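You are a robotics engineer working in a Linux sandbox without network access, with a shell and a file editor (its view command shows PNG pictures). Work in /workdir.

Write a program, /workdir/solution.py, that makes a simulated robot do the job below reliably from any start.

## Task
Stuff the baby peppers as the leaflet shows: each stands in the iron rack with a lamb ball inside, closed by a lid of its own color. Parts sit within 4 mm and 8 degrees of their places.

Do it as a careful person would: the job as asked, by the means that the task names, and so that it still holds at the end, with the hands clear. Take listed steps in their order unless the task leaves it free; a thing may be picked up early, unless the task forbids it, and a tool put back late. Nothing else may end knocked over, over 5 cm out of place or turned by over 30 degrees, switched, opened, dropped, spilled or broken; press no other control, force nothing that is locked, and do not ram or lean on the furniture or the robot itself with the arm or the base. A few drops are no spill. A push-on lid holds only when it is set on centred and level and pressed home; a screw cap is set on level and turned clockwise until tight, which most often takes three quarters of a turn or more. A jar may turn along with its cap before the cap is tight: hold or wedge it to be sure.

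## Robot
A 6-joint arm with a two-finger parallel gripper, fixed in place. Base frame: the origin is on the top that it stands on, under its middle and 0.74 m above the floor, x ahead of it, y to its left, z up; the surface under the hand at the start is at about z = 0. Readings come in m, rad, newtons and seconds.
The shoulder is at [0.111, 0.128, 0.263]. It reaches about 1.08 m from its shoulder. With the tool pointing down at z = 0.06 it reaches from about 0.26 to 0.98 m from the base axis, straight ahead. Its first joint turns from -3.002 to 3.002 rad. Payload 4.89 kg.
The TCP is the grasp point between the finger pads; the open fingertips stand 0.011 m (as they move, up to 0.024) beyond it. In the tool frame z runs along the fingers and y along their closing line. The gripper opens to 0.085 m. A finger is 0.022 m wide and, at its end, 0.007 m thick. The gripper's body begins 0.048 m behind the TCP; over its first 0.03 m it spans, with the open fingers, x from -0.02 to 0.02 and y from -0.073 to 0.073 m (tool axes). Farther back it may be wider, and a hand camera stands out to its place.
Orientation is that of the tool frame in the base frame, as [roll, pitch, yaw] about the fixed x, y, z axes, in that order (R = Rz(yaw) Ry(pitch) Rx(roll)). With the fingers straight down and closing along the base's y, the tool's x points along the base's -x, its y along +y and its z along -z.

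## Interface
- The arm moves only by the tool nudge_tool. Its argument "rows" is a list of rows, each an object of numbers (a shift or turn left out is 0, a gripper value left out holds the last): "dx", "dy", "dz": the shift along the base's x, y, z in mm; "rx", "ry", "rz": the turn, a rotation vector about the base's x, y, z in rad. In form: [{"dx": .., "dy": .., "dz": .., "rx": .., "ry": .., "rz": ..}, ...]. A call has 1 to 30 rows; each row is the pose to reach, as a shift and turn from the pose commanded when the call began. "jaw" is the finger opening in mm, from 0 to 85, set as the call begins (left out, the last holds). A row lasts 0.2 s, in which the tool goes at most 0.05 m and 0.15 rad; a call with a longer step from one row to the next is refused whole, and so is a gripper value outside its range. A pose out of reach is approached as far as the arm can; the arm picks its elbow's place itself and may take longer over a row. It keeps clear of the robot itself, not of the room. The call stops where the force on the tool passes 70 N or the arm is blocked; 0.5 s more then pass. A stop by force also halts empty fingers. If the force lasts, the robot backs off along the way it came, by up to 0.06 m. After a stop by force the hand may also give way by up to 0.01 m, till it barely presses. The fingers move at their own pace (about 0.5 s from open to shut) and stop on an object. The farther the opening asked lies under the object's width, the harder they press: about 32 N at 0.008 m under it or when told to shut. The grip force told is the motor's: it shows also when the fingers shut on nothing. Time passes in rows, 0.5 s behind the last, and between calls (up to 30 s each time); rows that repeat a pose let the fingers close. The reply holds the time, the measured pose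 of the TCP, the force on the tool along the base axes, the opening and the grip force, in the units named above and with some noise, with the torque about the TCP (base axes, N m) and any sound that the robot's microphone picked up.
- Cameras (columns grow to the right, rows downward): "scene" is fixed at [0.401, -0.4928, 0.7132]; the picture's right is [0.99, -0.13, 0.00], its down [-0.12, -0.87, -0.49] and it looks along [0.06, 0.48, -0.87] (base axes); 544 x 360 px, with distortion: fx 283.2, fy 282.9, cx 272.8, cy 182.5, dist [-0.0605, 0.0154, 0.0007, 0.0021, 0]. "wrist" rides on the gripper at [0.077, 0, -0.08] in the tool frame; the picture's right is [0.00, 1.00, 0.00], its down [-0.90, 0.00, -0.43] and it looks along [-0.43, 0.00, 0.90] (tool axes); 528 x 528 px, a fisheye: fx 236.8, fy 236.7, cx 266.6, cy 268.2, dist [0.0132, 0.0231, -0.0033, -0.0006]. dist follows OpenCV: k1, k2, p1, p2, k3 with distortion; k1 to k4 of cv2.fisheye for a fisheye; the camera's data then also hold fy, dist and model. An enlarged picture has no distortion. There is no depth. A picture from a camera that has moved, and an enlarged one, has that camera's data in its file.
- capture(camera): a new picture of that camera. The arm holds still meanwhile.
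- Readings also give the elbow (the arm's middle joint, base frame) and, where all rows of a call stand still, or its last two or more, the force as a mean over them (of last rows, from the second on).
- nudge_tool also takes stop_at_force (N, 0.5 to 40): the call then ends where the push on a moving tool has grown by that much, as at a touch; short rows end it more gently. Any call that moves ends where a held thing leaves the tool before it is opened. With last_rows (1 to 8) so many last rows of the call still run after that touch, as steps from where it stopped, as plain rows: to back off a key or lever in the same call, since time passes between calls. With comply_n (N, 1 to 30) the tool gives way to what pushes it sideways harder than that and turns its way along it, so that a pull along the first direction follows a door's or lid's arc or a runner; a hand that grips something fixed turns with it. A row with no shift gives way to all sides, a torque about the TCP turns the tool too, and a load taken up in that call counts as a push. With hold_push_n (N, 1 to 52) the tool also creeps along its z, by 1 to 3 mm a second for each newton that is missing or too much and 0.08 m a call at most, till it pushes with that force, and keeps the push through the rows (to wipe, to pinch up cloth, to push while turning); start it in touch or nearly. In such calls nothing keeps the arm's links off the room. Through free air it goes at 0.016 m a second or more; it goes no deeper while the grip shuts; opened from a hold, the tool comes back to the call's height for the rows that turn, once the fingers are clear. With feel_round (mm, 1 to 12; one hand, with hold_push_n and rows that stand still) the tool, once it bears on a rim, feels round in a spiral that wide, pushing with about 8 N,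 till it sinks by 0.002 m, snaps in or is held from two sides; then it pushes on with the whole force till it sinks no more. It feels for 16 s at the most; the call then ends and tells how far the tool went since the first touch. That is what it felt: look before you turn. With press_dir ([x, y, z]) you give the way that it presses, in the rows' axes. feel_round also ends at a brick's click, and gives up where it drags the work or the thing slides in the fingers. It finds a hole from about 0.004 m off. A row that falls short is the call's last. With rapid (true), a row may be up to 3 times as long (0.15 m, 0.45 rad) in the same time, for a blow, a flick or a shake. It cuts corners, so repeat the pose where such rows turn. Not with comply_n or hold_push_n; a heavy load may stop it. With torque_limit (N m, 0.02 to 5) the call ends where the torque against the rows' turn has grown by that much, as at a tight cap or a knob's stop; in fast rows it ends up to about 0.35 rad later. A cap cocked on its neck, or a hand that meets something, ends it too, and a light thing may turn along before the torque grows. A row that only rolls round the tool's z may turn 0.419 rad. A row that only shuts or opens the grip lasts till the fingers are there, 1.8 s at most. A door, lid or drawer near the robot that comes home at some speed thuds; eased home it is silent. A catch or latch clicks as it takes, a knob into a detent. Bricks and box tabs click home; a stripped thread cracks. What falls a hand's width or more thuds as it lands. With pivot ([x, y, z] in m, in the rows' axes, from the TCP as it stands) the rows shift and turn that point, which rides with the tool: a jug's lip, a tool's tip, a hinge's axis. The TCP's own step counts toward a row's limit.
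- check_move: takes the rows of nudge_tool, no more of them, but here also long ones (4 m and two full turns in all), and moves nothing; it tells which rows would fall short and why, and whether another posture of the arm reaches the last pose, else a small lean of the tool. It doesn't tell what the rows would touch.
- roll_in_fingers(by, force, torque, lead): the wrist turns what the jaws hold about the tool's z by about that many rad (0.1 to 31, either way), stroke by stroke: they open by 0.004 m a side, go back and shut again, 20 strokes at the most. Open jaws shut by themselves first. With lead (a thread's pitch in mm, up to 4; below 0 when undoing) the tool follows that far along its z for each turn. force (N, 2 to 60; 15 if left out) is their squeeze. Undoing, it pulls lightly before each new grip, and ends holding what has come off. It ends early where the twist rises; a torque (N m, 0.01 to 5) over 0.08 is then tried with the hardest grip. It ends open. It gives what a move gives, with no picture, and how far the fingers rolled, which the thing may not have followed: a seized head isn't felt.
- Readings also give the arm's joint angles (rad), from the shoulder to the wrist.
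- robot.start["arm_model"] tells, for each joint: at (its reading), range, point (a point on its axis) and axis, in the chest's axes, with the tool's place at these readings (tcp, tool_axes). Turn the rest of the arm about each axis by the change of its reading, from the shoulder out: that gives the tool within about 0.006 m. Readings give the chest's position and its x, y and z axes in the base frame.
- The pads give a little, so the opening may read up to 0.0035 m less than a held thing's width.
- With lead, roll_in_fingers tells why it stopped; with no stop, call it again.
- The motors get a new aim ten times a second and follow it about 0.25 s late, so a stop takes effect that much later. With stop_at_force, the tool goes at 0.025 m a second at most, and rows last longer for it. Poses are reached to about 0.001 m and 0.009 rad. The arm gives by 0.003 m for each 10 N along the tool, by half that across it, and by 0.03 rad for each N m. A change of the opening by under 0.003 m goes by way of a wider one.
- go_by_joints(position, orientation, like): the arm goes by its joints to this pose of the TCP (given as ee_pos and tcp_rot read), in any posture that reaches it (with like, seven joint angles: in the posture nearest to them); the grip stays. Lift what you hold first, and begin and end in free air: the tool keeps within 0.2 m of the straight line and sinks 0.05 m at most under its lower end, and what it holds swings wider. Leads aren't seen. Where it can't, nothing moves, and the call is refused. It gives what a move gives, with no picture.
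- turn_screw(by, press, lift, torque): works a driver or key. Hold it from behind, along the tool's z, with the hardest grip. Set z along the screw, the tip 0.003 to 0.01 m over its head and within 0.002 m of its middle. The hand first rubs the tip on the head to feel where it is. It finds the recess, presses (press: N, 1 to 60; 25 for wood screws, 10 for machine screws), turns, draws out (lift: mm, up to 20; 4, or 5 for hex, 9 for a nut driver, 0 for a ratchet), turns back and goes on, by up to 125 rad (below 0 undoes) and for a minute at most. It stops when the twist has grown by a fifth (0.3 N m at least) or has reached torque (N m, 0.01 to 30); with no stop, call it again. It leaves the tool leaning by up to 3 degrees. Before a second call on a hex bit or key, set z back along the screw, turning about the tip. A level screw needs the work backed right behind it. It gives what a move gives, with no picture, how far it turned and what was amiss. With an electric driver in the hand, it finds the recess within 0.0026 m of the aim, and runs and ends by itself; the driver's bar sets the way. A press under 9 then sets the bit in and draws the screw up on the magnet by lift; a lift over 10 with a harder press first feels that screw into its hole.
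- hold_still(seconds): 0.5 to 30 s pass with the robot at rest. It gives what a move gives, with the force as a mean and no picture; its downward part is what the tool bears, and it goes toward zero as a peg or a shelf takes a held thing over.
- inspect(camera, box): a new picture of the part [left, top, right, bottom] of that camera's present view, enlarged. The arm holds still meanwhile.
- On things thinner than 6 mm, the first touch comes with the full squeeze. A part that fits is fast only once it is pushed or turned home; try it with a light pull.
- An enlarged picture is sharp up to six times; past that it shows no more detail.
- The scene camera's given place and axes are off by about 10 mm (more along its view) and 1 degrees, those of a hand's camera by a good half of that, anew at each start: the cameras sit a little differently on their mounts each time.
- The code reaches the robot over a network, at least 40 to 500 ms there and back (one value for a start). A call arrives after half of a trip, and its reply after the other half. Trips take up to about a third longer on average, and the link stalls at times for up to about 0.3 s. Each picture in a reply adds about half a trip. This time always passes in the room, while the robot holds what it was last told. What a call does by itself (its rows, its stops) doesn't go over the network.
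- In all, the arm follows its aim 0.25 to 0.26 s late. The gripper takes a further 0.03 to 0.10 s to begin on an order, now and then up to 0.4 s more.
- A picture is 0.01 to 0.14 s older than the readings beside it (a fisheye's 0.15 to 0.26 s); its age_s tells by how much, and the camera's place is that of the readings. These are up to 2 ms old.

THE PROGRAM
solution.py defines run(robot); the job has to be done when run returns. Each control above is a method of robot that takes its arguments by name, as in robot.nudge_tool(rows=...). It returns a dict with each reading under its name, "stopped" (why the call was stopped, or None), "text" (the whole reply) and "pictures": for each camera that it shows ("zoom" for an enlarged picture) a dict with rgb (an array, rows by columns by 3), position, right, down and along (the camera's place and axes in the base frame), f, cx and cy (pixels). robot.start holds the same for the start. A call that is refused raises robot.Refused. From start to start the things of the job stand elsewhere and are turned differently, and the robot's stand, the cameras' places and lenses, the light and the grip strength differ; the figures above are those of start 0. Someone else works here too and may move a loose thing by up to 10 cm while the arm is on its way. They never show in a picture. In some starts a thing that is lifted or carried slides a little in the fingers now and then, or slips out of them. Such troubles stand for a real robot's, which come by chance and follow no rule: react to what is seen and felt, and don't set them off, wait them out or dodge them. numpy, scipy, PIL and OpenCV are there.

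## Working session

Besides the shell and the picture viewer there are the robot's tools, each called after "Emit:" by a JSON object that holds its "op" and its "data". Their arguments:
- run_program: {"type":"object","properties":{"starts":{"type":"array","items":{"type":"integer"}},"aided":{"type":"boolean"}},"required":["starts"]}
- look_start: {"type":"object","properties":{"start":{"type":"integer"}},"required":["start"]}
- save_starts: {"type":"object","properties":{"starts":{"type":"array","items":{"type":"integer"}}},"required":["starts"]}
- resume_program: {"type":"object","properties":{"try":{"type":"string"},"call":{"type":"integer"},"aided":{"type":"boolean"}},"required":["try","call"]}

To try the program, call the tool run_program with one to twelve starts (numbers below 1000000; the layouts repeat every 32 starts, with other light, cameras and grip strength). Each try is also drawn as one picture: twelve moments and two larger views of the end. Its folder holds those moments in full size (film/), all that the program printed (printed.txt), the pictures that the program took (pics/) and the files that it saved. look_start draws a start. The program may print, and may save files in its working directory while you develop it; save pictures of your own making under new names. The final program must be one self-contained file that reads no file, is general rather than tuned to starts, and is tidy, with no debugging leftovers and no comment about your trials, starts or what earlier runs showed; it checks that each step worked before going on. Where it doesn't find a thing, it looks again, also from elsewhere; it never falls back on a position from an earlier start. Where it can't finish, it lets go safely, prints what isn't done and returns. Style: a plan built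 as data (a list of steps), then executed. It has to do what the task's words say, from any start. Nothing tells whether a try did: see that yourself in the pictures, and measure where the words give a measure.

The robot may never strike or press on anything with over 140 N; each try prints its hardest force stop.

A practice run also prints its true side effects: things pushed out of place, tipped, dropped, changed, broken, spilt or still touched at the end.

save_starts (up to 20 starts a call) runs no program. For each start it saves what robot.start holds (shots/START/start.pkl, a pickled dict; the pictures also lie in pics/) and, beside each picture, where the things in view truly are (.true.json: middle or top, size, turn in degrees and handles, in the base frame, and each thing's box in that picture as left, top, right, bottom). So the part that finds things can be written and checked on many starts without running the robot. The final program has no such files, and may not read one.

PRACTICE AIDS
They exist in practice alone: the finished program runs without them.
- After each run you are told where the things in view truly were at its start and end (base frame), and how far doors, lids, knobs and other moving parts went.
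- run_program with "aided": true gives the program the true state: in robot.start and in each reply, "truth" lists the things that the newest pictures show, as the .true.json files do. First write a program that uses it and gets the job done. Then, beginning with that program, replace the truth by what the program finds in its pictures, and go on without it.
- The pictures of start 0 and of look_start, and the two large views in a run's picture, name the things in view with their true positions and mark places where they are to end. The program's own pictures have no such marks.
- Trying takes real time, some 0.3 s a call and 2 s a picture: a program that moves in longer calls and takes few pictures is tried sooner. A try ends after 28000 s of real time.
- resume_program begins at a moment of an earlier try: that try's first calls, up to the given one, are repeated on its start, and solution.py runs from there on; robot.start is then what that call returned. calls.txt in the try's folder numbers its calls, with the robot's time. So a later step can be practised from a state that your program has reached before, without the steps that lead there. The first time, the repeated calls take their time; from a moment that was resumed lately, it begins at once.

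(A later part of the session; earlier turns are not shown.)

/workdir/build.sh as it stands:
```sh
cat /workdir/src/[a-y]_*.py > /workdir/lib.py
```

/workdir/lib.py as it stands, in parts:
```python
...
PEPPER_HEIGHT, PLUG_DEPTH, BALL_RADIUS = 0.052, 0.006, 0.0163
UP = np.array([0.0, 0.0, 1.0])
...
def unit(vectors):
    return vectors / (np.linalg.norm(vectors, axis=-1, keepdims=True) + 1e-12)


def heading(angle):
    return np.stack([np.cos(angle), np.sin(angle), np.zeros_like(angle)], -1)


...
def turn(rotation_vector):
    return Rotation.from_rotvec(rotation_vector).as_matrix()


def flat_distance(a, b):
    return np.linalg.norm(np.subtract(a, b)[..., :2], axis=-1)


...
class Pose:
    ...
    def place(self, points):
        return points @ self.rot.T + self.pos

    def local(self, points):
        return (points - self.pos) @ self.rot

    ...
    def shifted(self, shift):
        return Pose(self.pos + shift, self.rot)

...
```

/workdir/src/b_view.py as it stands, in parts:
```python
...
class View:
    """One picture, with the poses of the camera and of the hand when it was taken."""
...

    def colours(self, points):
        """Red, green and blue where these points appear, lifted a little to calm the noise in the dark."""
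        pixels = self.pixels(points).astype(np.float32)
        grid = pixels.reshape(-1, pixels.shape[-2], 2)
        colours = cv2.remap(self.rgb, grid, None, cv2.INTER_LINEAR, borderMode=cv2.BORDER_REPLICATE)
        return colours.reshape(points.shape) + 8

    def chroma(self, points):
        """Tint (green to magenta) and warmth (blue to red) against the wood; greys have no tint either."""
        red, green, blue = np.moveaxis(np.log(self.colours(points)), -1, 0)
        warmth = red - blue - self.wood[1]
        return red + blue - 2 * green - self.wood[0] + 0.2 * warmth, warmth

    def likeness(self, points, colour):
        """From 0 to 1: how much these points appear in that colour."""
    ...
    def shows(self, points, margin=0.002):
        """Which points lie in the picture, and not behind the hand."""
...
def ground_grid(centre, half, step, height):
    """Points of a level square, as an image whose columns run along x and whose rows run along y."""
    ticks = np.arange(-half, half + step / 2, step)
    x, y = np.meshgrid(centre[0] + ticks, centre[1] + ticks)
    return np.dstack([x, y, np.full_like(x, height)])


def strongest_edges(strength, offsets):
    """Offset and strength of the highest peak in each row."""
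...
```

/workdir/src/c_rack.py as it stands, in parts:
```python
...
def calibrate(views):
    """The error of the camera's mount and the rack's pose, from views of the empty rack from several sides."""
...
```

View /workdir/v/a.png

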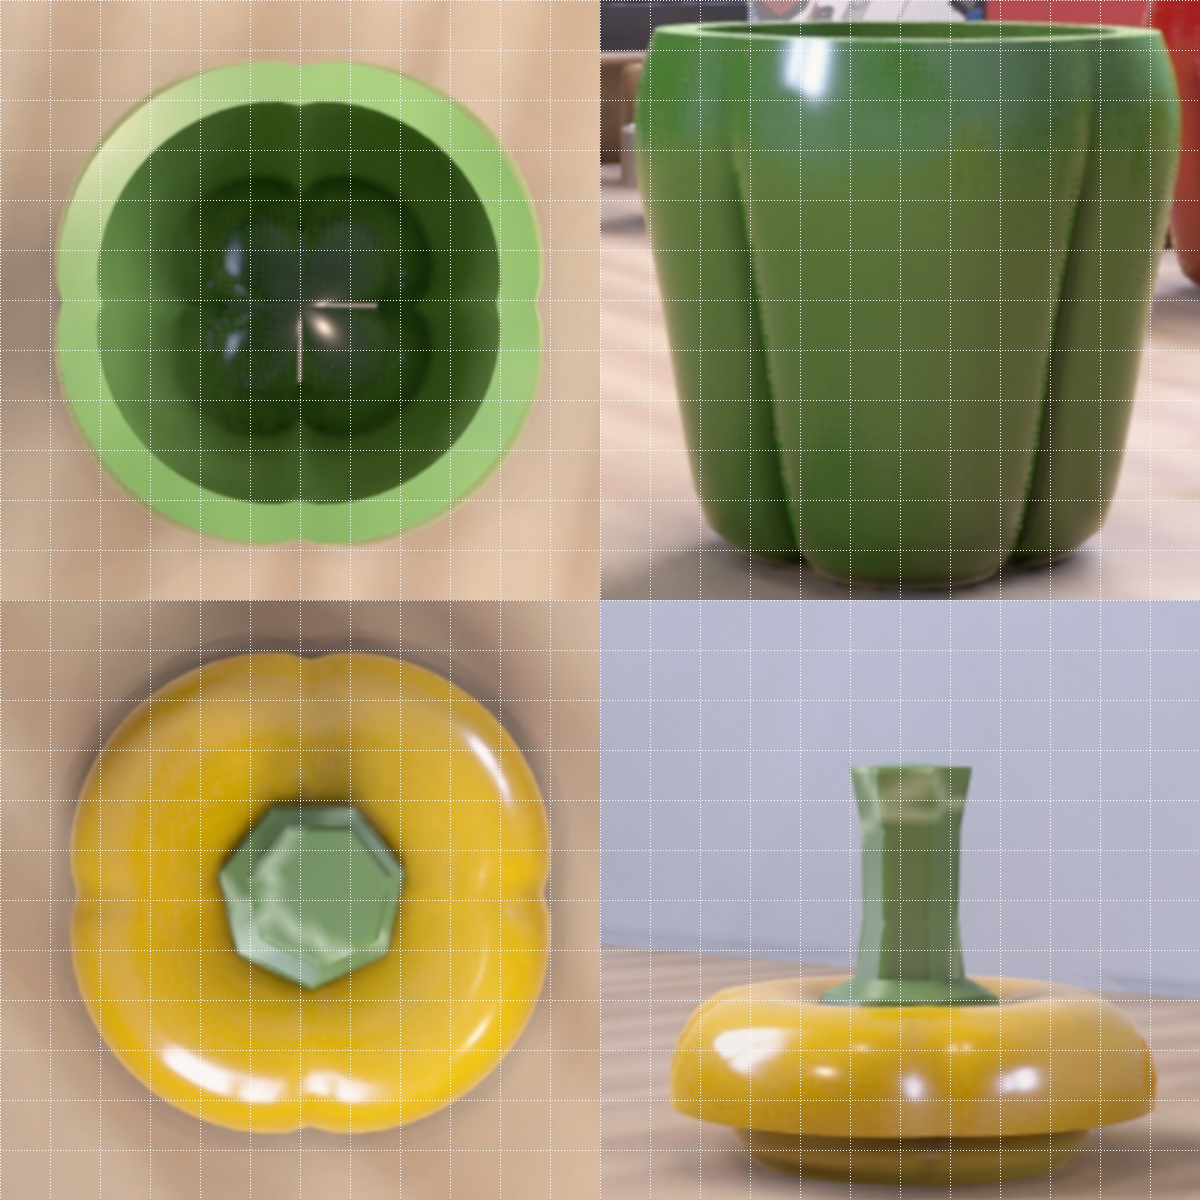

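```bash
cd /workdir; cat > src/d_parts.py <<'E'

# ---------------------------------------------------------------- the parts

def lathe(profile, notch=0.0):
    """Points of a turned body with four lobes, from its (height, radius) pairs in mm; the notches lie on its axes."""
    angle = np.linspace(0, 2 * np.pi, 64, endpoint=False)
    ring = heading(angle) * (1 - notch * (1 - np.abs(np.sin(2 * angle)) ** 0.8))[:, None]
    return np.concatenate([ring * radius + height * UP for height, radius in profile]) / 1000


# A pepper's and a lid's origin is the middle of its foot, a ball's its centre.
BODIES = {
    "pepper": lathe([(0, 15), (2, 19.3), (5, 20.8), (10, 22), (20, 24), (30, 25.6), (38, 26.8), (43, 27.2),
                     (48, 26.6), (52, 25.5)], notch=0.067),
    "lid": np.vstack([lathe([(6, 25.4), (9, 25.3), (12, 24.5), (15, 21.8), (17, 15)], notch=0.067),
                      lathe([(0, 15), (1.5, 17), (4, 18)])]),
    "ball": lathe([(16.3 * np.sin(a), 16.3 * np.cos(a)) for a in np.linspace(-1.5, 1.5, 21)]),
}
MOUTH = lathe([(52, 21.3)], notch=0.07)
STEM = lathe([(16, 6), (39, 6)])
MIDDLES = {"pepper": 0.029, "lid": 0.010, "ball": 0.0}


@dataclass(eq=False)
class Part:
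    kind: str
    colour: str
    pose: Pose
    score: float = 0.0

    def __str__(self):
        return f"{self.colour} {self.kind}"

    def at(self, pose):
        return Part(self.kind, self.colour, pose, self.score)

    @property
    def middle(self):
        return self.pose.place(MIDDLES[self.kind] * UP)

    @property
    def pieces(self):
        """The convex pieces that make it up, as points."""
        return [self.pose.place(piece) for piece in [BODIES[self.kind]] + [STEM] * (self.kind == "lid")]


def flatten(points, eye, towards):
    """Points as seen from the eye when it looks towards a place."""
    axis = unit(towards - eye)
    across = unit(np.cross(axis, [0.6, 0.8, 0.01]))
    rays = points - eye
    return np.stack([rays @ across, rays @ np.cross(axis, across)], -1) / np.maximum(rays @ axis, 1e-3)[..., None]


def rim_of(points, eye):
    """The points of a convex body that make its outline, in order."""
    flat = flatten(points, eye, points.mean(0)).astype(np.float32)
    return points[cv2.convexHull(flat, returnPoints=False)[:, 0]], flat


def sample_loop(loop, eye, count=90):
    """Evenly spread points of a closed curve, and their outward normals square to the line of sight."""
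    loop = np.vstack([loop, loop[:1]])
    length = np.append(0, np.cumsum(np.linalg.norm(np.diff(unit(loop - eye), axis=0), axis=1)))
    spots = np.linspace(0, length[-1], count, endpoint=False)
    points = np.stack([np.interp(spots, length, axis) for axis in loop.T], -1)
    normals = unit(np.cross(np.roll(points, -1, 0) - np.roll(points, 1, 0), points - eye))
    return points, normals * np.sign(np.sum(normals * (points - points.mean(0))))


def covered(points, piece, eye, margin=0.0015):
    """Which points appear on a convex piece, or just beside it."""
    middle = piece.mean(0)
    hull = cv2.convexHull(flatten(piece, eye, middle).astype(np.float32))[:, 0]
    sides = np.roll(hull, -1, 0) - hull
    outward = unit(np.stack([sides[:, 1], -sides[:, 0]], -1))
    beyond = flatten(points, eye, middle) @ outward.T - np.sum(hull * outward, -1)
    return beyond.max(-1) < margin / np.linalg.norm(middle - eye)


def outline(part, view, others=()):
    """Points and normals of the part's outline, without those that the hand, its stem or other parts spoil."""
    eye = view.camera.pos
    body, *spoilers = part.pieces
    points, normals = sample_loop(rim_of(body, eye)[0], eye)
    for other in others:
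        in_front = np.linalg.norm(other.middle - eye) < np.linalg.norm(part.middle - eye)
        if flat_distance(other.middle, part.middle) < 0.15 and (in_front or other.colour == part.colour):
            spoilers += other.pieces
    clear = view.shows(points)
    for piece in spoilers:
        clear &= ~covered(points, piece, eye)
    return points[clear], normals[clear]


def measure(part, view, span, others):
    """Edge points of the part, their normals, how far off each is found in the view, and whether it is."""
    offsets = np.linspace(-span, span, 21)
    pixel = np.linalg.norm(part.middle - view.camera.pos) / view.lens["f"]
    points, normals = outline(part, view, others)
    if len(points) < 3:
        return points, normals, np.zeros(len(points)), np.zeros(len(points), bool)
    lines = points[:, None] + offsets[:, None] * normals[:, None]
    step = max(1.2 * pixel, span / 4) * normals[:, None]
    drop = view.likeness(lines - step, part.colour) - view.likeness(lines + step, part.colour)
    tint = view.chroma(lines)[0] * (1 if part.colour in ("red", "lamb") else -1)
    offset, strength = strongest_edges(drop * np.maximum(-np.gradient(tint, axis=1), 0) ** 0.5, offsets)
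    found = (strength > 0) & (drop.max(1) > 0.3)
    opening = part.pose.rot[:, 2] @ unit(view.camera.pos - part.pose.place(PEPPER_HEIGHT * UP))
    if part.kind == "pepper" and opening > 0.25 and pixel < 0.0006:
        mouth, outward = sample_loop(part.pose.place(MOUTH), view.camera.pos)
        clear = view.shows(mouth)
        lines = mouth[:, None] + offsets[:, None] * outward[:, None]
        shift, contrast = strongest_edges(view.contrast(lines, offsets), offsets)
        points, normals = np.vstack([points, mouth[clear]]), np.vstack([normals, outward[clear]])
        offset, found = np.append(offset, shift[clear]), np.append(found, contrast[clear] > 80)
    return points, normals, offset, found


def freedom(shift, rock, axes=np.eye(3)):
    """How far a part may plausibly be shifted along and rocked about these axes, as a 6 by 6 matrix."""
    matrix = np.zeros((6, 6))
    matrix[:3, :3], matrix[3:, 3:] = axes * shift, axes * rock
    return matrix


def fit(part, views, free, others=(), spans=(0.006, 0.004, 0.003, 0.002, 0.0015, 0.0015)):
    """Moves the part until its edges lie on those in the views; its score is the share that then do."""
    total = np.zeros(6)
    for span in spans:
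        points, normals, offset, found = (np.concatenate(column) for column in
                                          zip(*(measure(part, view, max(span, view.blur(part)), others)
                                                for view in views)))
        if found.sum() < 12:
            return Part(part.kind, part.colour, part.pose, 0.0)
        middle = part.middle
        rows = np.hstack([normals, np.cross(points - middle, normals)]) @ free
        tolerance = max(span / 3, 0.0006, min(view.blur(part) for view in views) / 3)
        change = np.zeros(6)
        for _ in range(5):
            weight = found / (1 + ((offset - rows @ change) / tolerance) ** 2) ** 2 / (3 * tolerance) ** 2
            change = np.linalg.solve(rows.T * weight @ rows + np.eye(6), rows.T * weight @ offset - total)
        total += change
        shift, rock = np.split(free @ change, 2)
        part = part.at(Pose(middle + shift + turn(rock) @ (part.pose.pos - middle), turn(rock) @ part.pose.rot))
    part.score = np.mean(found & (np.abs(offset - rows @ change) < 1.5 * tolerance))
    return part


def slide_into_place(part, views, half, others=()):
    """Slides the part sideways to where its colour fills its outline best; its score tells how well."""
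    shifts = ground_grid((0, 0), half, 0.003, 0).reshape(-1, 1, 3)
    total, count = 0.0, 30
    for view in views:
        points, normals = (a[::2] for a in outline(part, view, others))
        if len(points) > 3:
            inside, outside = (view.likeness(points + shifts + side * normals, part.colour) for side in (-0.003, 0.003))
            total, count = total + (inside - outside).sum(1), count + len(points)
    score = np.broadcast_to(total / max(count - 30, 30), len(shifts))
    return Part(part.kind, part.colour, part.pose.shifted(shifts[score.argmax(), 0]), score.max())


def colour_spots(views, centre, half, colour, height):
    """Places at this height that most views show in that colour."""
    grid = ground_grid(centre, half, 0.003, height)
    shown = [view.shows(grid) for view in views]
    votes = sum(view.likeness(grid, colour) * seen for view, seen in zip(views, shown)) / np.maximum(sum(shown), 1)
    votes = cv2.GaussianBlur(votes.astype(np.float32), (0, 0), 2.7)
    peaks = (votes >= cv2.dilate(votes, np.ones((13, 13)))) & (votes > 0.35)
    return grid[peaks][np.argsort(-votes[peaks])]

E
python3 - <<'E'
s=open('/workdir/src/b_view.py').read()
s=s.replace('''    def colours(self''','''    def blur(self, part):
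        """How wide an edge of that part appears, in metres."""
        return 2.5 * np.linalg.norm(part.middle - self.camera.pos) / self.lens["f"]

    def colours(self''')
open('/workdir/src/b_view.py','w').write(s)
s=open('/workdir/src/c_rack.py').read()
s+='''
def wood_colour(view, rack):
    """The table's tint and warmth, from the wood beside the rack."""
    points = rack.place(ground_grid((0, 0), 0.22, 0.005, 0))
    red, green, blue = np.log(view.colours(points)[view.shows(points)]).T
    tint, warmth = red + blue - 2 * green, red - blue
    plain = np.abs(tint - np.median(tint)) < 0.2
    wood = plain & (warmth > np.percentile(warmth[plain], 90) - 0.25)
    return np.median(tint[wood]), np.median(warmth[wood])

'''
open('/workdir/src/c_rack.py','w').write(s)
E
sh build.sh
cat > t8.py <<'E'
from lib import *
import glob,pickle,time
np.set_printoptions(precision=2,suppress=True,linewidth=190)
def load(x):
    L=pickle.load(open(x,'rb')); T=L[-1][1]
    mk=lambda tag,m=None,w=(0,.4):[View(c,m,Pose(p,R),0.085,w) for t,p,R,c in L if t==tag]
    m,rack,res=calibrate(mk('calib')+mk('calibzoom'))
    w=wood_colour(mk('survey',m)[2],rack)
    return mk('survey',m,w),rack,T,w
if __name__=='__main__':
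  for x in sorted(glob.glob('runs/009_start*/log.pkl')):
    V,rack,T,w=load(x); t0=time.time(); out=[]; errs=[];good=[]
    for col in ('red','yellow','green','lamb'):
        for s in colour_spots(V,rack.pos,0.5,col,0.016):
            H=[]
            for kind in (('ball',) if col=='lamb' else ('pepper','lid')):
                p=slide_into_place(Part(kind,col,Pose(s*[1,1,0]+(0.019*UP if kind=='ball' else 0))),V,0.015); sc=p.score
                if sc>0.3: p=fit(p,V,freedom((.01,.01,.003 if kind=='ball' else 0),(0,0,0)),spans=(.005,.004))
                H.append((sc,p.score,p))
            H.sort(key=lambda h:-h[0]); sc,fs,p=H[0]
            t=min(T,key=lambda t:flat_distance(t['centre'],p.middle)); d=flat_distance(t['centre'],p.middle)
            ok=d<0.01 and col in t['name'] and (('lid' in t['name'])==(p.kind=='lid'))
            if ok: errs.append(d*1000); good.append((sc,fs,sc-(H[1][0] if len(H)>1 else 0)))
            elif sc>0.25: out.append('%s %.2f %.2f %s'%(p,sc,fs,np.round(rack.local(p.middle)[:2],2)))
    print(x[9:16],np.array(w),len(errs),'max err %.1f'%max(errs),np.min(good,0),'%.1fs'%(time.time()-t0),out)
E
time python3 t8.py
```

```text
start32 [-0.02  0.39] 15 max err 5.7 [0.48 0.37 0.06] 1.1s ['red pepper 0.65 0.64 [ 0.28 -0.1 ]', 'red pepper 0.27 0.27 [ 0.36 -0.09]', 'red lid 0.94 0.74 [-0.27  0.07]', 'green lid 0.27 0.27 [ 0.08 -0.4 ]', 'lamb ball 0.91 0.95 [-0.1  -0.19]', 'lamb ball 0.30 0.30 [ 0.5  -0.17]', 'lamb ball 0.64 0.73 [-0.04 -0.69]', 'lamb ball 0.28 0.28 [ 0.26 -0.1 ]', 'lamb ball 0.26 0.26 [-0.06 -0.31]', 'lamb ball 0.27 0.27 [-0.27 -0.11]', 'lamb ball 0.54 0.26 [-0.14 -0.38]']
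start33 [-0.03  0.4 ] 15 max err 3.7 [0.45 0.33 0.07] 1.1s ['red pepper 0.71 0.61 [-0.3   0.05]', 'red lid 0.31 0.25 [-0.35  0.12]', 'red pepper 0.35 0.31 [-0.35  0.19]', 'red lid 0.95 0.80 [ 0.26 -0.07]', 'red lid 0.25 0.25 [-0.44  0.23]', 'red lid 0.28 0.28 [-0.47  0.23]', 'lamb ball 1.00 1.00 [0.26 0.2 ]', 'lamb ball 0.35 0.17 [-0.51  0.21]', 'lamb ball 0.32 0.34 [-0.29  0.04]', 'lamb ball 0.28 0.28 [-0.18  0.05]', 'lamb ball 0.28 0.28 [0.05 0.32]', 'lamb ball 0.25 0.25 [0.09 0.61]', 'lamb ball 0.43 0.45 [0.04 0.65]']
start34 [0.01 0.42] 16 max err 4.5 [0.6  0.54 0.25] 1.0s ['red pepper 0.82 0.64 [-0.33  0.  ]', 'red lid 0.39 0.30 [-0.36  0.1 ]', 'red lid 0.90 0.83 [ 0.28 -0.22]', 'lamb ball 0.92 0.80 [0.15 0.21]', 'lamb ball 0.29 0.29 [-0.5   0.17]', 'lamb ball 0.29 0.29 [-0.44  0.17]', 'lamb ball 0.27 0.27 [0.02 0.3 ]', 'lamb ball 0.28 0.28 [-0.31 -0.01]', 'lamb ball 0.32 0.32 [-0.5   0.09]', 'lamb ball 0.47 0.21 [0.1  0.36]', 'lamb ball 0.28 0.28 [-0.15  0.35]']
start35 [-0.06  0.38] 16 max err 6.1 [0.43 0.41 0.09] 1.2s ['red lid 0.27 0.27 [ 0.54 -0.15]', 'red lid 0.33 0.33 [ 0.54 -0.13]', 'red lid 0.29 0.29 [ 0.37 -0.1 ]', 'red pepper 0.35 0.31 [ 0.37 -0.17]', 'red pepper 0.67 0.48 [ 0.27 -0.06]', 'red pepper 0.42 0.57 [-0.01 -0.68]', 'red lid 0.27 0.27 [ 0.49 -0.21]', 'red lid 0.82 0.60 [-0.23  0.09]', 'red lid 0.37 0.34 [-0.2  -0.33]', 'green lid 0.48 0.49 [-0.23 -0.4 ]', 'green lid 0.29 0.29 [-0.3  -0.31]', 'lamb ball 0.60 0.67 [-0.02 -0.67]', 'lamb ball 0.84 0.77 [-0.08 -0.18]', 'lamb ball 0.68 0.37 [-0.21 -0.31]', 'lamb ball 0.30 0.14 [ 0.51 -0.19]', 'lamb ball 0.52 0.43 [ 0.03 -0.45]', 'lamb ball 0.29 0.29 [-0.06 -0.61]', 'lamb ball 0.26 0.26 [ 0.53 -0.09]', 'lamb ball 0.40 0.36 [ 0.27 -0.05]', 'lamb ball 0.27 0.27 [-0.27 -0.13]', 'lamb ball 0.62 1.00 [-0.31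 -0.38]', 'lamb ball 0.25 0.25 [0.19 0.02]']
start36 [-0.01  0.47] 16 max err 3.1 [0.48 0.43 0.14] 1.1s ['red lid 0.27 0.27 [-0.53  0.17]', 'red pepper 0.66 0.49 [-0.32  0.03]', 'red lid 0.36 0.29 [-0.36  0.13]', 'red pepper 0.37 0.35 [-0.36  0.21]', 'red lid 0.29 0.29 [-0.02  0.41]', 'red lid 0.82 0.66 [ 0.27 -0.03]', 'green lid 0.41 0.39 [0.14 0.43]', 'green lid 0.45 0.41 [0.02 0.44]', 'lamb ball 0.85 0.84 [0.14 0.24]', 'lamb ball 0.36 0.00 [-0.49  0.2 ]', 'lamb ball 0.52 0.26 [0.14 0.35]', 'lamb ball 0.48 0.43 [-0.09  0.5 ]', 'lamb ball 0.29 0.29 [0.27 0.17]', 'lamb ball 0.28 0.28 [-0.31  0.03]', 'lamb ball 0.34 0.22 [-0.08  0.36]', 'lamb ball 0.75 0.41 [-0.01  0.4 ]', 'lamb ball 0.31 0.00 [-0.49  0.13]', 'lamb ball 0.51 0.32 [0.07 0.39]', 'lamb ball 0.38 0.26 [-0.17  0.09]', 'lamb ball 0.25 0.25 [ 0.26 -0.03]']
start37 [-0.04  0.45] 16 max err 6.9 [0.47 0.36 0.08] 1.1s ['red lid 0.38 0.30 [ 0.37 -0.1 ]', 'red pepper 0.36 0.30 [ 0.36 -0.18]', 'red pepper 0.67 0.46 [ 0.33 -0.  ]', 'red lid 0.57 0.77 [-0.27  0.17]', 'red lid 0.25 0.25 [ 0.49 -0.21]', 'green lid 0.39 0.42 [-0.09 -0.64]', 'green lid 0.42 0.39 [-0.28 -0.32]', 'green lid 0.29 0.29 [-0.19 -0.37]', 'lamb ball 0.89 0.80 [-0.06 -0.19]', 'lamb ball 0.26 0.26 [ 0.52 -0.19]', 'lamb ball 0.41 0.28 [-0.17 -0.31]', 'lamb ball 0.36 0.29 [0.32 0.  ]', 'lamb ball 0.53 0.46 [ 0.05 -0.45]', 'lamb ball 0.28 0.28 [-0.04 -0.61]', 'lamb ball 0.28 0.28 [ 0.53 -0.09]', 'lamb ball 0.33 0.30 [0.18 0.03]', 'lamb ball 0.30 0.28 [-0.22 -0.2 ]']
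start38 [-0.02  0.45] 14 max err 8.5 [0.6  0.5  0.26] 1.1s ['red lid 0.32 0.29 [-0.35  0.16]', 'red pepper 0.57 0.44 [-0.28  0.08]', 'red pepper 0.36 0.31 [-0.34  0.24]', 'red lid 0.26 0.26 [-0.39  0.27]', 'red lid 0.26 0.26 [-0.47  0.27]', 'red lid 0.45 0.85 [ 0.27 -0.13]', 'yellow lid 0.29 0.29 [-0.22  0.35]', 'yellow pepper 0.54 0.42 [-0.22  0.31]', 'green lid 0.41 0.41 [0.08 0.43]', 'green lid 0.25 0.25 [0.22 0.4 ]', 'lamb ball 0.36 0.08 [-0.47  0.23]', 'lamb ball 0.27 0.27 [-0.4   0.23]', 'lamb ball 0.84 0.84 [0.1 0.2]', 'lamb ball 0.50 0.43 [-0.02  0.5 ]', 'lamb ball 0.53 0.38 [0.2  0.33]', 'lamb ball 0.41 0.38 [0.3  0.17]', 'lamb ball 0.58 0.31 [0.04 0.39]', 'lamb ball 0.38 0.40 [0.29 0.18]', 'lamb ball 0.28 0.28 [-0.45  0.28]', 'lamb ball 0.36 0.28 [0.13 0.38]', 'lamb ball 0.30 0.34 [ 0.27 -0.11]']
start39 [0.05 0.46] 15 max err 2.6 [0.67 0.56 0.19] 1.4s ['red pepper 0.85 0.61 [0.29 0.09]', 'red lid 0.43 0.34 [ 0.37 -0.09]', 'red lid 0.36 0.30 [ 0.37 -0.17]', 'red lid 0.27 0.27 [ 0.47 -0.2 ]', 'red lid 0.73 0.88 [-0.28  0.06]', 'lamb ball 0.97 0.95 [-0.05 -0.19]', 'lamb ball 0.36 0.18 [ 0.51 -0.16]', 'lamb ball 0.29 0.29 [ 0.39 -0.02]', 'lamb ball 0.27 0.27 [ 0.5 -0.1]', 'lamb ball 0.25 0.25 [0.21 0.06]', 'lamb ball 0.25 0.25 [-0.05 -0.32]', 'lamb ball 0.28 0.28 [ 0.22 -0.34]', 'lamb ball 0.39 0.23 [ 0.1  -0.35]', 'lamb ball 0.40 0.33 [ 0.12 -0.37]']
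start40 [0.03 0.43] 15 max err 2.8 [0.66 0.63 0.28] 1.1s ['red lid 0.36 0.28 [ 0.36 -0.1 ]', 'red pepper 0.69 0.54 [0.27 0.04]', 'red lid 0.52 0.92 [-0.3   0.16]', 'green lid 0.50 0.57 [ 0.   -0.43]', 'green lid 0.42 0.44 [-0.21 -0.37]', 'lamb ball 0.97 0.90 [-0.06 -0.2 ]', 'lamb ball 0.25 0.25 [ 0.5  -0.17]', 'lamb ball 0.67 0.21 [ 0.03 -0.38]', 'lamb ball 0.28 0.28 [-0.13 -0.33]', 'lamb ball 0.46 0.36 [ 0.11 -0.48]', 'lamb ball 0.27 0.27 [ 0.18 -0.04]', 'lamb ball 0.35 0.19 [-0.05 -0.38]', 'lamb ball 0.27 0.27 [0.26 0.03]', 'lamb ball 0.34 0.43 [ 0.   -0.63]', 'lamb ball 0.28 0.28 [0.67 0.03]', 'lamb ball 0.47 0.56 [-0.29  0.14]', 'lamb ball 0.26 0.26 [-0.26 -0.18]', 'lamb ball 0.42 0.58 [-0.29  0.14]']
start41 [-0.03  0.4 ] 15 max err 6.5 [0.5  0.37 0.12] 1.0s ['red lid 0.36 0.32 [-0.37  0.1 ]', 'red pepper 0.71 0.52 [-0.29  0.03]', 'red lid 0.86 0.71 [ 0.22 -0.15]', 'red lid 0.25 0.25 [-0.49  0.21]', 'green lid 0.26 0.26 [-0.03  0.39]', 'lamb ball 0.91 0.68 [0.03 0.2 ]', 'lamb ball 0.30 0.30 [-0.5   0.17]', 'lamb ball 0.32 0.32 [-0.28  0.03]', 'lamb ball 0.29 0.29 [-0.19 -0.02]', 'lamb ball 0.33 0.21 [-0.01  0.33]', 'lamb ball 0.36 0.18 [-0.11  0.35]', 'lamb ball 0.56 0.66 [0.18 0.24]', 'lamb ball 0.31 0.19 [-0.19  0.36]', 'lamb ball 0.63 0.31 [0.05 0.37]']
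start42 [-0.03  0.39] 15 max err 4.8 [0.52 0.43 0.07] 1.0s ['red lid 0.26 0.26 [ 0.53 -0.19]', 'red lid 0.33 0.26 [ 0.36 -0.15]', 'red pepper 0.75 0.62 [ 0.26 -0.14]', 'red lid 0.60 0.67 [-0.12  0.2 ]', 'green lid 0.49 0.53 [ 0.   -0.44]', 'green lid 0.31 0.30 [-0.21 -0.35]', 'green lid 0.28 0.28 [-0.21 -0.21]', 'lamb ball 0.89 0.84 [-0.08 -0.21]', 'lamb ball 0.31 0.08 [ 0.48 -0.22]', 'lamb ball 0.63 0.44 [ 0.03 -0.4 ]', 'lamb ball 0.29 0.29 [-0.12 -0.32]', 'lamb ball 0.39 0.27 [-0.06 -0.38]', 'lamb ball 0.33 0.34 [ 0.25 -0.13]', 'lamb ball 0.29 0.29 [ 0.17 -0.05]', 'lamb ball 0.31 0.39 [-0.28 -0.2 ]', 'lamb ball 0.27 0.27 [ 0.41 -0.24]', 'lamb ball 0.66 0.55 [-0.21 -0.38]']
start43 [-0.02  0.33] 15 max err 5.5 [0.56 0.5  0.22] 1.0s ['red lid 0.31 0.34 [-0.55  0.13]', 'red pepper 0.84 0.58 [-0.31 -0.02]', 'red lid 0.36 0.28 [-0.36  0.1 ]', 'red pepper 0.33 0.29 [-0.36  0.18]', 'red lid 0.67 0.87 [ 0.29 -0.17]', 'red lid 0.27 0.27 [-0.49  0.21]', 'lamb ball 0.95 1.00 [0.16 0.19]', 'lamb ball 0.38 0.17 [-0.51  0.19]', 'lamb ball 0.28 0.28 [-0.52  0.09]', 'lamb ball 0.29 0.29 [0.07 0.32]', 'lamb ball 0.59 0.78 [0.05 0.68]', 'lamb ball 0.26 0.26 [-0.3  -0.01]', 'lamb ball 0.28 0.28 [0.17 0.38]', 'lamb ball 0.31 0.20 [-0.1   0.36]']
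real	0m18.417s
user	0m18.525s
sys	0m0.304s
```

```bash
cd /workdir && ls && cat build.sh && cat src/a_head.py src/b_view.py
```

```text
base.py
build.sh
lib.py
mont.py
pics
runs
shots
solution.py
src
start0
t1.py
t2.py
t3.py
t4.py
t5.py
t6.py
t7.py
t8.py
tr.py
v
cat /workdir/src/[a-y]_*.py > /workdir/lib.py
"""Lamb stuffed peppers: six peppers go into the iron rack, then a ball into each, then a lid on each.

Everything is found with the hand's camera, whose mount is first calibrated on the rack's holes.
Lengths are in metres and angles in radians, in the robot's base frame unless said otherwise.
"""
import itertools
from dataclasses import dataclass, field

import cv2
import numpy as np
from scipy.optimize import least_squares
from scipy.spatial.transform import Rotation

# The leaflet's view from above, back row first. It reads the same after half a turn.
LEAFLET = (("green", "yellow", "red"),
           ("red", "yellow", "green"))

HOLE_PITCH, HOLE_RADIUS = 0.078, 0.025
RACK_TOP, RACK_FLOOR, RACK_HALF = 0.030, 0.006, (0.135, 0.084)
HOLES = np.array([[(column - 1) * HOLE_PITCH, (0.5 - row) * HOLE_PITCH, RACK_TOP]
                  for row in range(2) for column in range(3)])
HOLE_COLOURS = [colour for row in LEAFLET for colour in row]
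PEPPER_HEIGHT, PLUG_DEPTH, BALL_RADIUS = 0.052, 0.006, 0.0163

UP = np.array([0.0, 0.0, 1.0])
QUARTER = np.pi / 2


class Trouble(Exception):
    """A step did not work out."""


# ---------------------------------------------------------------- geometry

def unit(vectors):
    return vectors / (np.linalg.norm(vectors, axis=-1, keepdims=True) + 1e-12)


def heading(angle):
    return np.stack([np.cos(angle), np.sin(angle), np.zeros_like(angle)], -1)


def bearing(vector):
    return np.arctan2(vector[..., 1], vector[..., 0])


def wrap(angle, period=2 * np.pi):
    return (angle + period / 2) % period - period / 2


def turn(rotation_vector):
    return Rotation.from_rotvec(rotation_vector).as_matrix()


def flat_distance(a, b):
    return np.linalg.norm(np.subtract(a, b)[..., :2], axis=-1)


@dataclass
class Pose:
    pos: np.ndarray
    rot: np.ndarray = field(default_factory=lambda: np.eye(3))

    def place(self, points):
        return points @ self.rot.T + self.pos

    def local(self, points):
        return (points - self.pos) @ self.rot

    def __matmul__(self, other):
        return Pose(self.place(other.pos), self.rot @ other.rot)

    def inverse(self):
        return Pose(-self.pos @ self.rot, self.rot.T)

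    def shifted(self, shift):
        return Pose(self.pos + shift, self.rot)

    @property
    def yaw(self):
        return bearing(self.rot[:, 0])

    @property
    def tilt(self):
        return np.arccos(np.clip(self.rot[2, 2], -1, 1))


def tool_rotation(yaw, lean=0.0):
    """Fingers down, the camera looking towards yaw; a positive lean points the fingers that way too."""
    return turn(yaw * UP) @ turn([0, np.pi - lean, 0])


def tip_reach(gap):
    """How far the fingertips stand beyond the TCP at this opening."""
    link = 0.057
    return 0.024 - link + np.sqrt(link ** 2 - (gap / 2 - 0.005) ** 2)


# ---------------------------------------------------------------- pictures

def camera_pose(picture):
    axes = np.array([picture[name] for name in ("right", "down", "along")], float).T
    return Pose(np.array(picture["position"], float), Rotation.from_matrix(axes).as_matrix())


def to_pixels(points, lens):
    """Pixels of points given in the camera's axes."""
    x, y, z = np.moveaxis(points, -1, 0)
    if lens.get("model") == "fisheye":
        radius = np.hypot(x, y) + 1e-12
        angle = np.arctan2(radius, z)
        bent = angle * (1 + sum(k * np.minimum(angle, 1.6) ** (2 * n + 2) for n, k in enumerate(lens["dist"])))
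        x, y = x * bent / radius, y * bent / radius
    else:
        x, y = x / np.maximum(z, 1e-3), y / np.maximum(z, 1e-3)
        if "dist" in lens:
            square = np.minimum(x * x + y * y, 3.0)
            scale = 1 + lens["dist"][0] * square + lens["dist"][1] * square ** 2
            x, y = x * scale, y * scale
    return np.stack([lens["f"] * x + lens["cx"], lens.get("fy", lens["f"]) * y + lens["cy"]], -1) - 0.5


def ramp(value, low, high):
    return np.clip((value - low) / (high - low), 0, 1)


class View:
    """One picture, with the poses of the camera and of the hand when it was taken."""

    def __init__(self, picture, mount_error=None, tool=None, gap=0.085, wood=(0.0, 0.4)):
        self.lens, self.tool, self.gap, self.wood = picture, tool, gap, wood
        self.given = camera_pose(picture)
        self.camera = self.given @ mount_error if mount_error else self.given
        self.rgb = cv2.GaussianBlur(picture["rgb"].astype(np.float32), (0, 0), 0.6)

    def pixels(self, points):
        return to_pixels(self.camera.local(points), self.lens)

    def blur(self, part):
        """How wide an edge of that part appears, in metres."""
        return 2.5 * np.linalg.norm(part.middle - self.camera.pos) / self.lens["f"]

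    def colours(self, points):
        """Red, green and blue where these points appear, lifted a little to calm the noise in the dark."""
        pixels = self.pixels(points).astype(np.float32)
        grid = pixels.reshape(-1, pixels.shape[-2], 2)
        colours = cv2.remap(self.rgb, grid, None, cv2.INTER_LINEAR, borderMode=cv2.BORDER_REPLICATE)
        return colours.reshape(points.shape) + 8

    def chroma(self, points):
        """Tint (green to magenta) and warmth (blue to red) against the wood; greys have no tint either."""
        red, green, blue = np.moveaxis(np.log(self.colours(points)), -1, 0)
        warmth = red - blue - self.wood[1]
        return red + blue - 2 * green - self.wood[0] + 0.2 * warmth, warmth

    def likeness(self, points, colour):
        """From 0 to 1: how much these points appear in that colour."""
        tint, warmth = self.chroma(points)
        if colour == "lamb":
            return ramp(tint, 0.08, 0.26) * ramp(tint + 0.3 * warmth, 1.1, 0.8)
        if colour == "red":
            return ramp(tint, 0.2, 0.6)
        yellowness = ramp(warmth + 0.75 * tint, -0.1, 0.1)
        return ramp(tint, -0.08, -0.36) * (yellowness if colour == "yellow" else 1 - yellowness)

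    def contrast(self, lines, offsets):
        """The relative change of brightness per metre along lines of points."""
        grey = self.colours(lines).mean(-1)
        return np.gradient(grey, offsets, axis=1) / grey.mean(1, keepdims=True)

    def shows(self, points, margin=0.002):
        """Which points lie in the picture, and not behind the hand."""
        pixels = self.pixels(points)
        height, width = self.rgb.shape[:2]
        shown = np.all((pixels > 1) & (pixels < [width - 2, height - 2]), -1)
        if self.lens.get("model") == "fisheye":
            shown &= np.linalg.norm(pixels - [width / 2, height / 2], axis=-1) < width * 0.52
        if self.tool is None:
            return shown
        eye, target = self.tool.local(self.camera.pos), self.tool.local(points)
        tip, half = tip_reach(self.gap) + margin, self.gap / 2
        for face in (0.011, 0.0, -0.011):
            share = (eye[0] - face) / np.maximum(eye[0] - target[..., 0], 1e-6)
            y = np.abs(eye[1] + share * (target[..., 1] - eye[1]))
            z = eye[2] + share * (target[..., 2] - eye[2])
            outer = half + 0.012 + margin + np.maximum(tip - 0.02 - z, 0) * 1.5
            shown &= ~((share < 1) & (((z < tip) & (y > half - margin) & (y < outer)) | (z < -0.035)))
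        return shown


def ground_grid(centre, half, step, height):
    """Points of a level square, as an image whose columns run along x and whose rows run along y."""
    ticks = np.arange(-half, half + step / 2, step)
    x, y = np.meshgrid(centre[0] + ticks, centre[1] + ticks)
    return np.dstack([x, y, np.full_like(x, height)])


def strongest_edges(strength, offsets):
    """Offset and strength of the highest peak in each row."""
    rows = np.arange(len(strength))
    best = strength[:, 1:-1].argmax(1) + 1
    before, peak, after = (strength[rows, best + shift] for shift in (-1, 0, 1))
    between = np.clip(0.5 * (after - before) / (2 * peak - before - after + 1e-9), -0.5, 0.5)
    return offsets[best] + between * (offsets[1] - offsets[0]), peak * (peak >= np.maximum(before, after))
```

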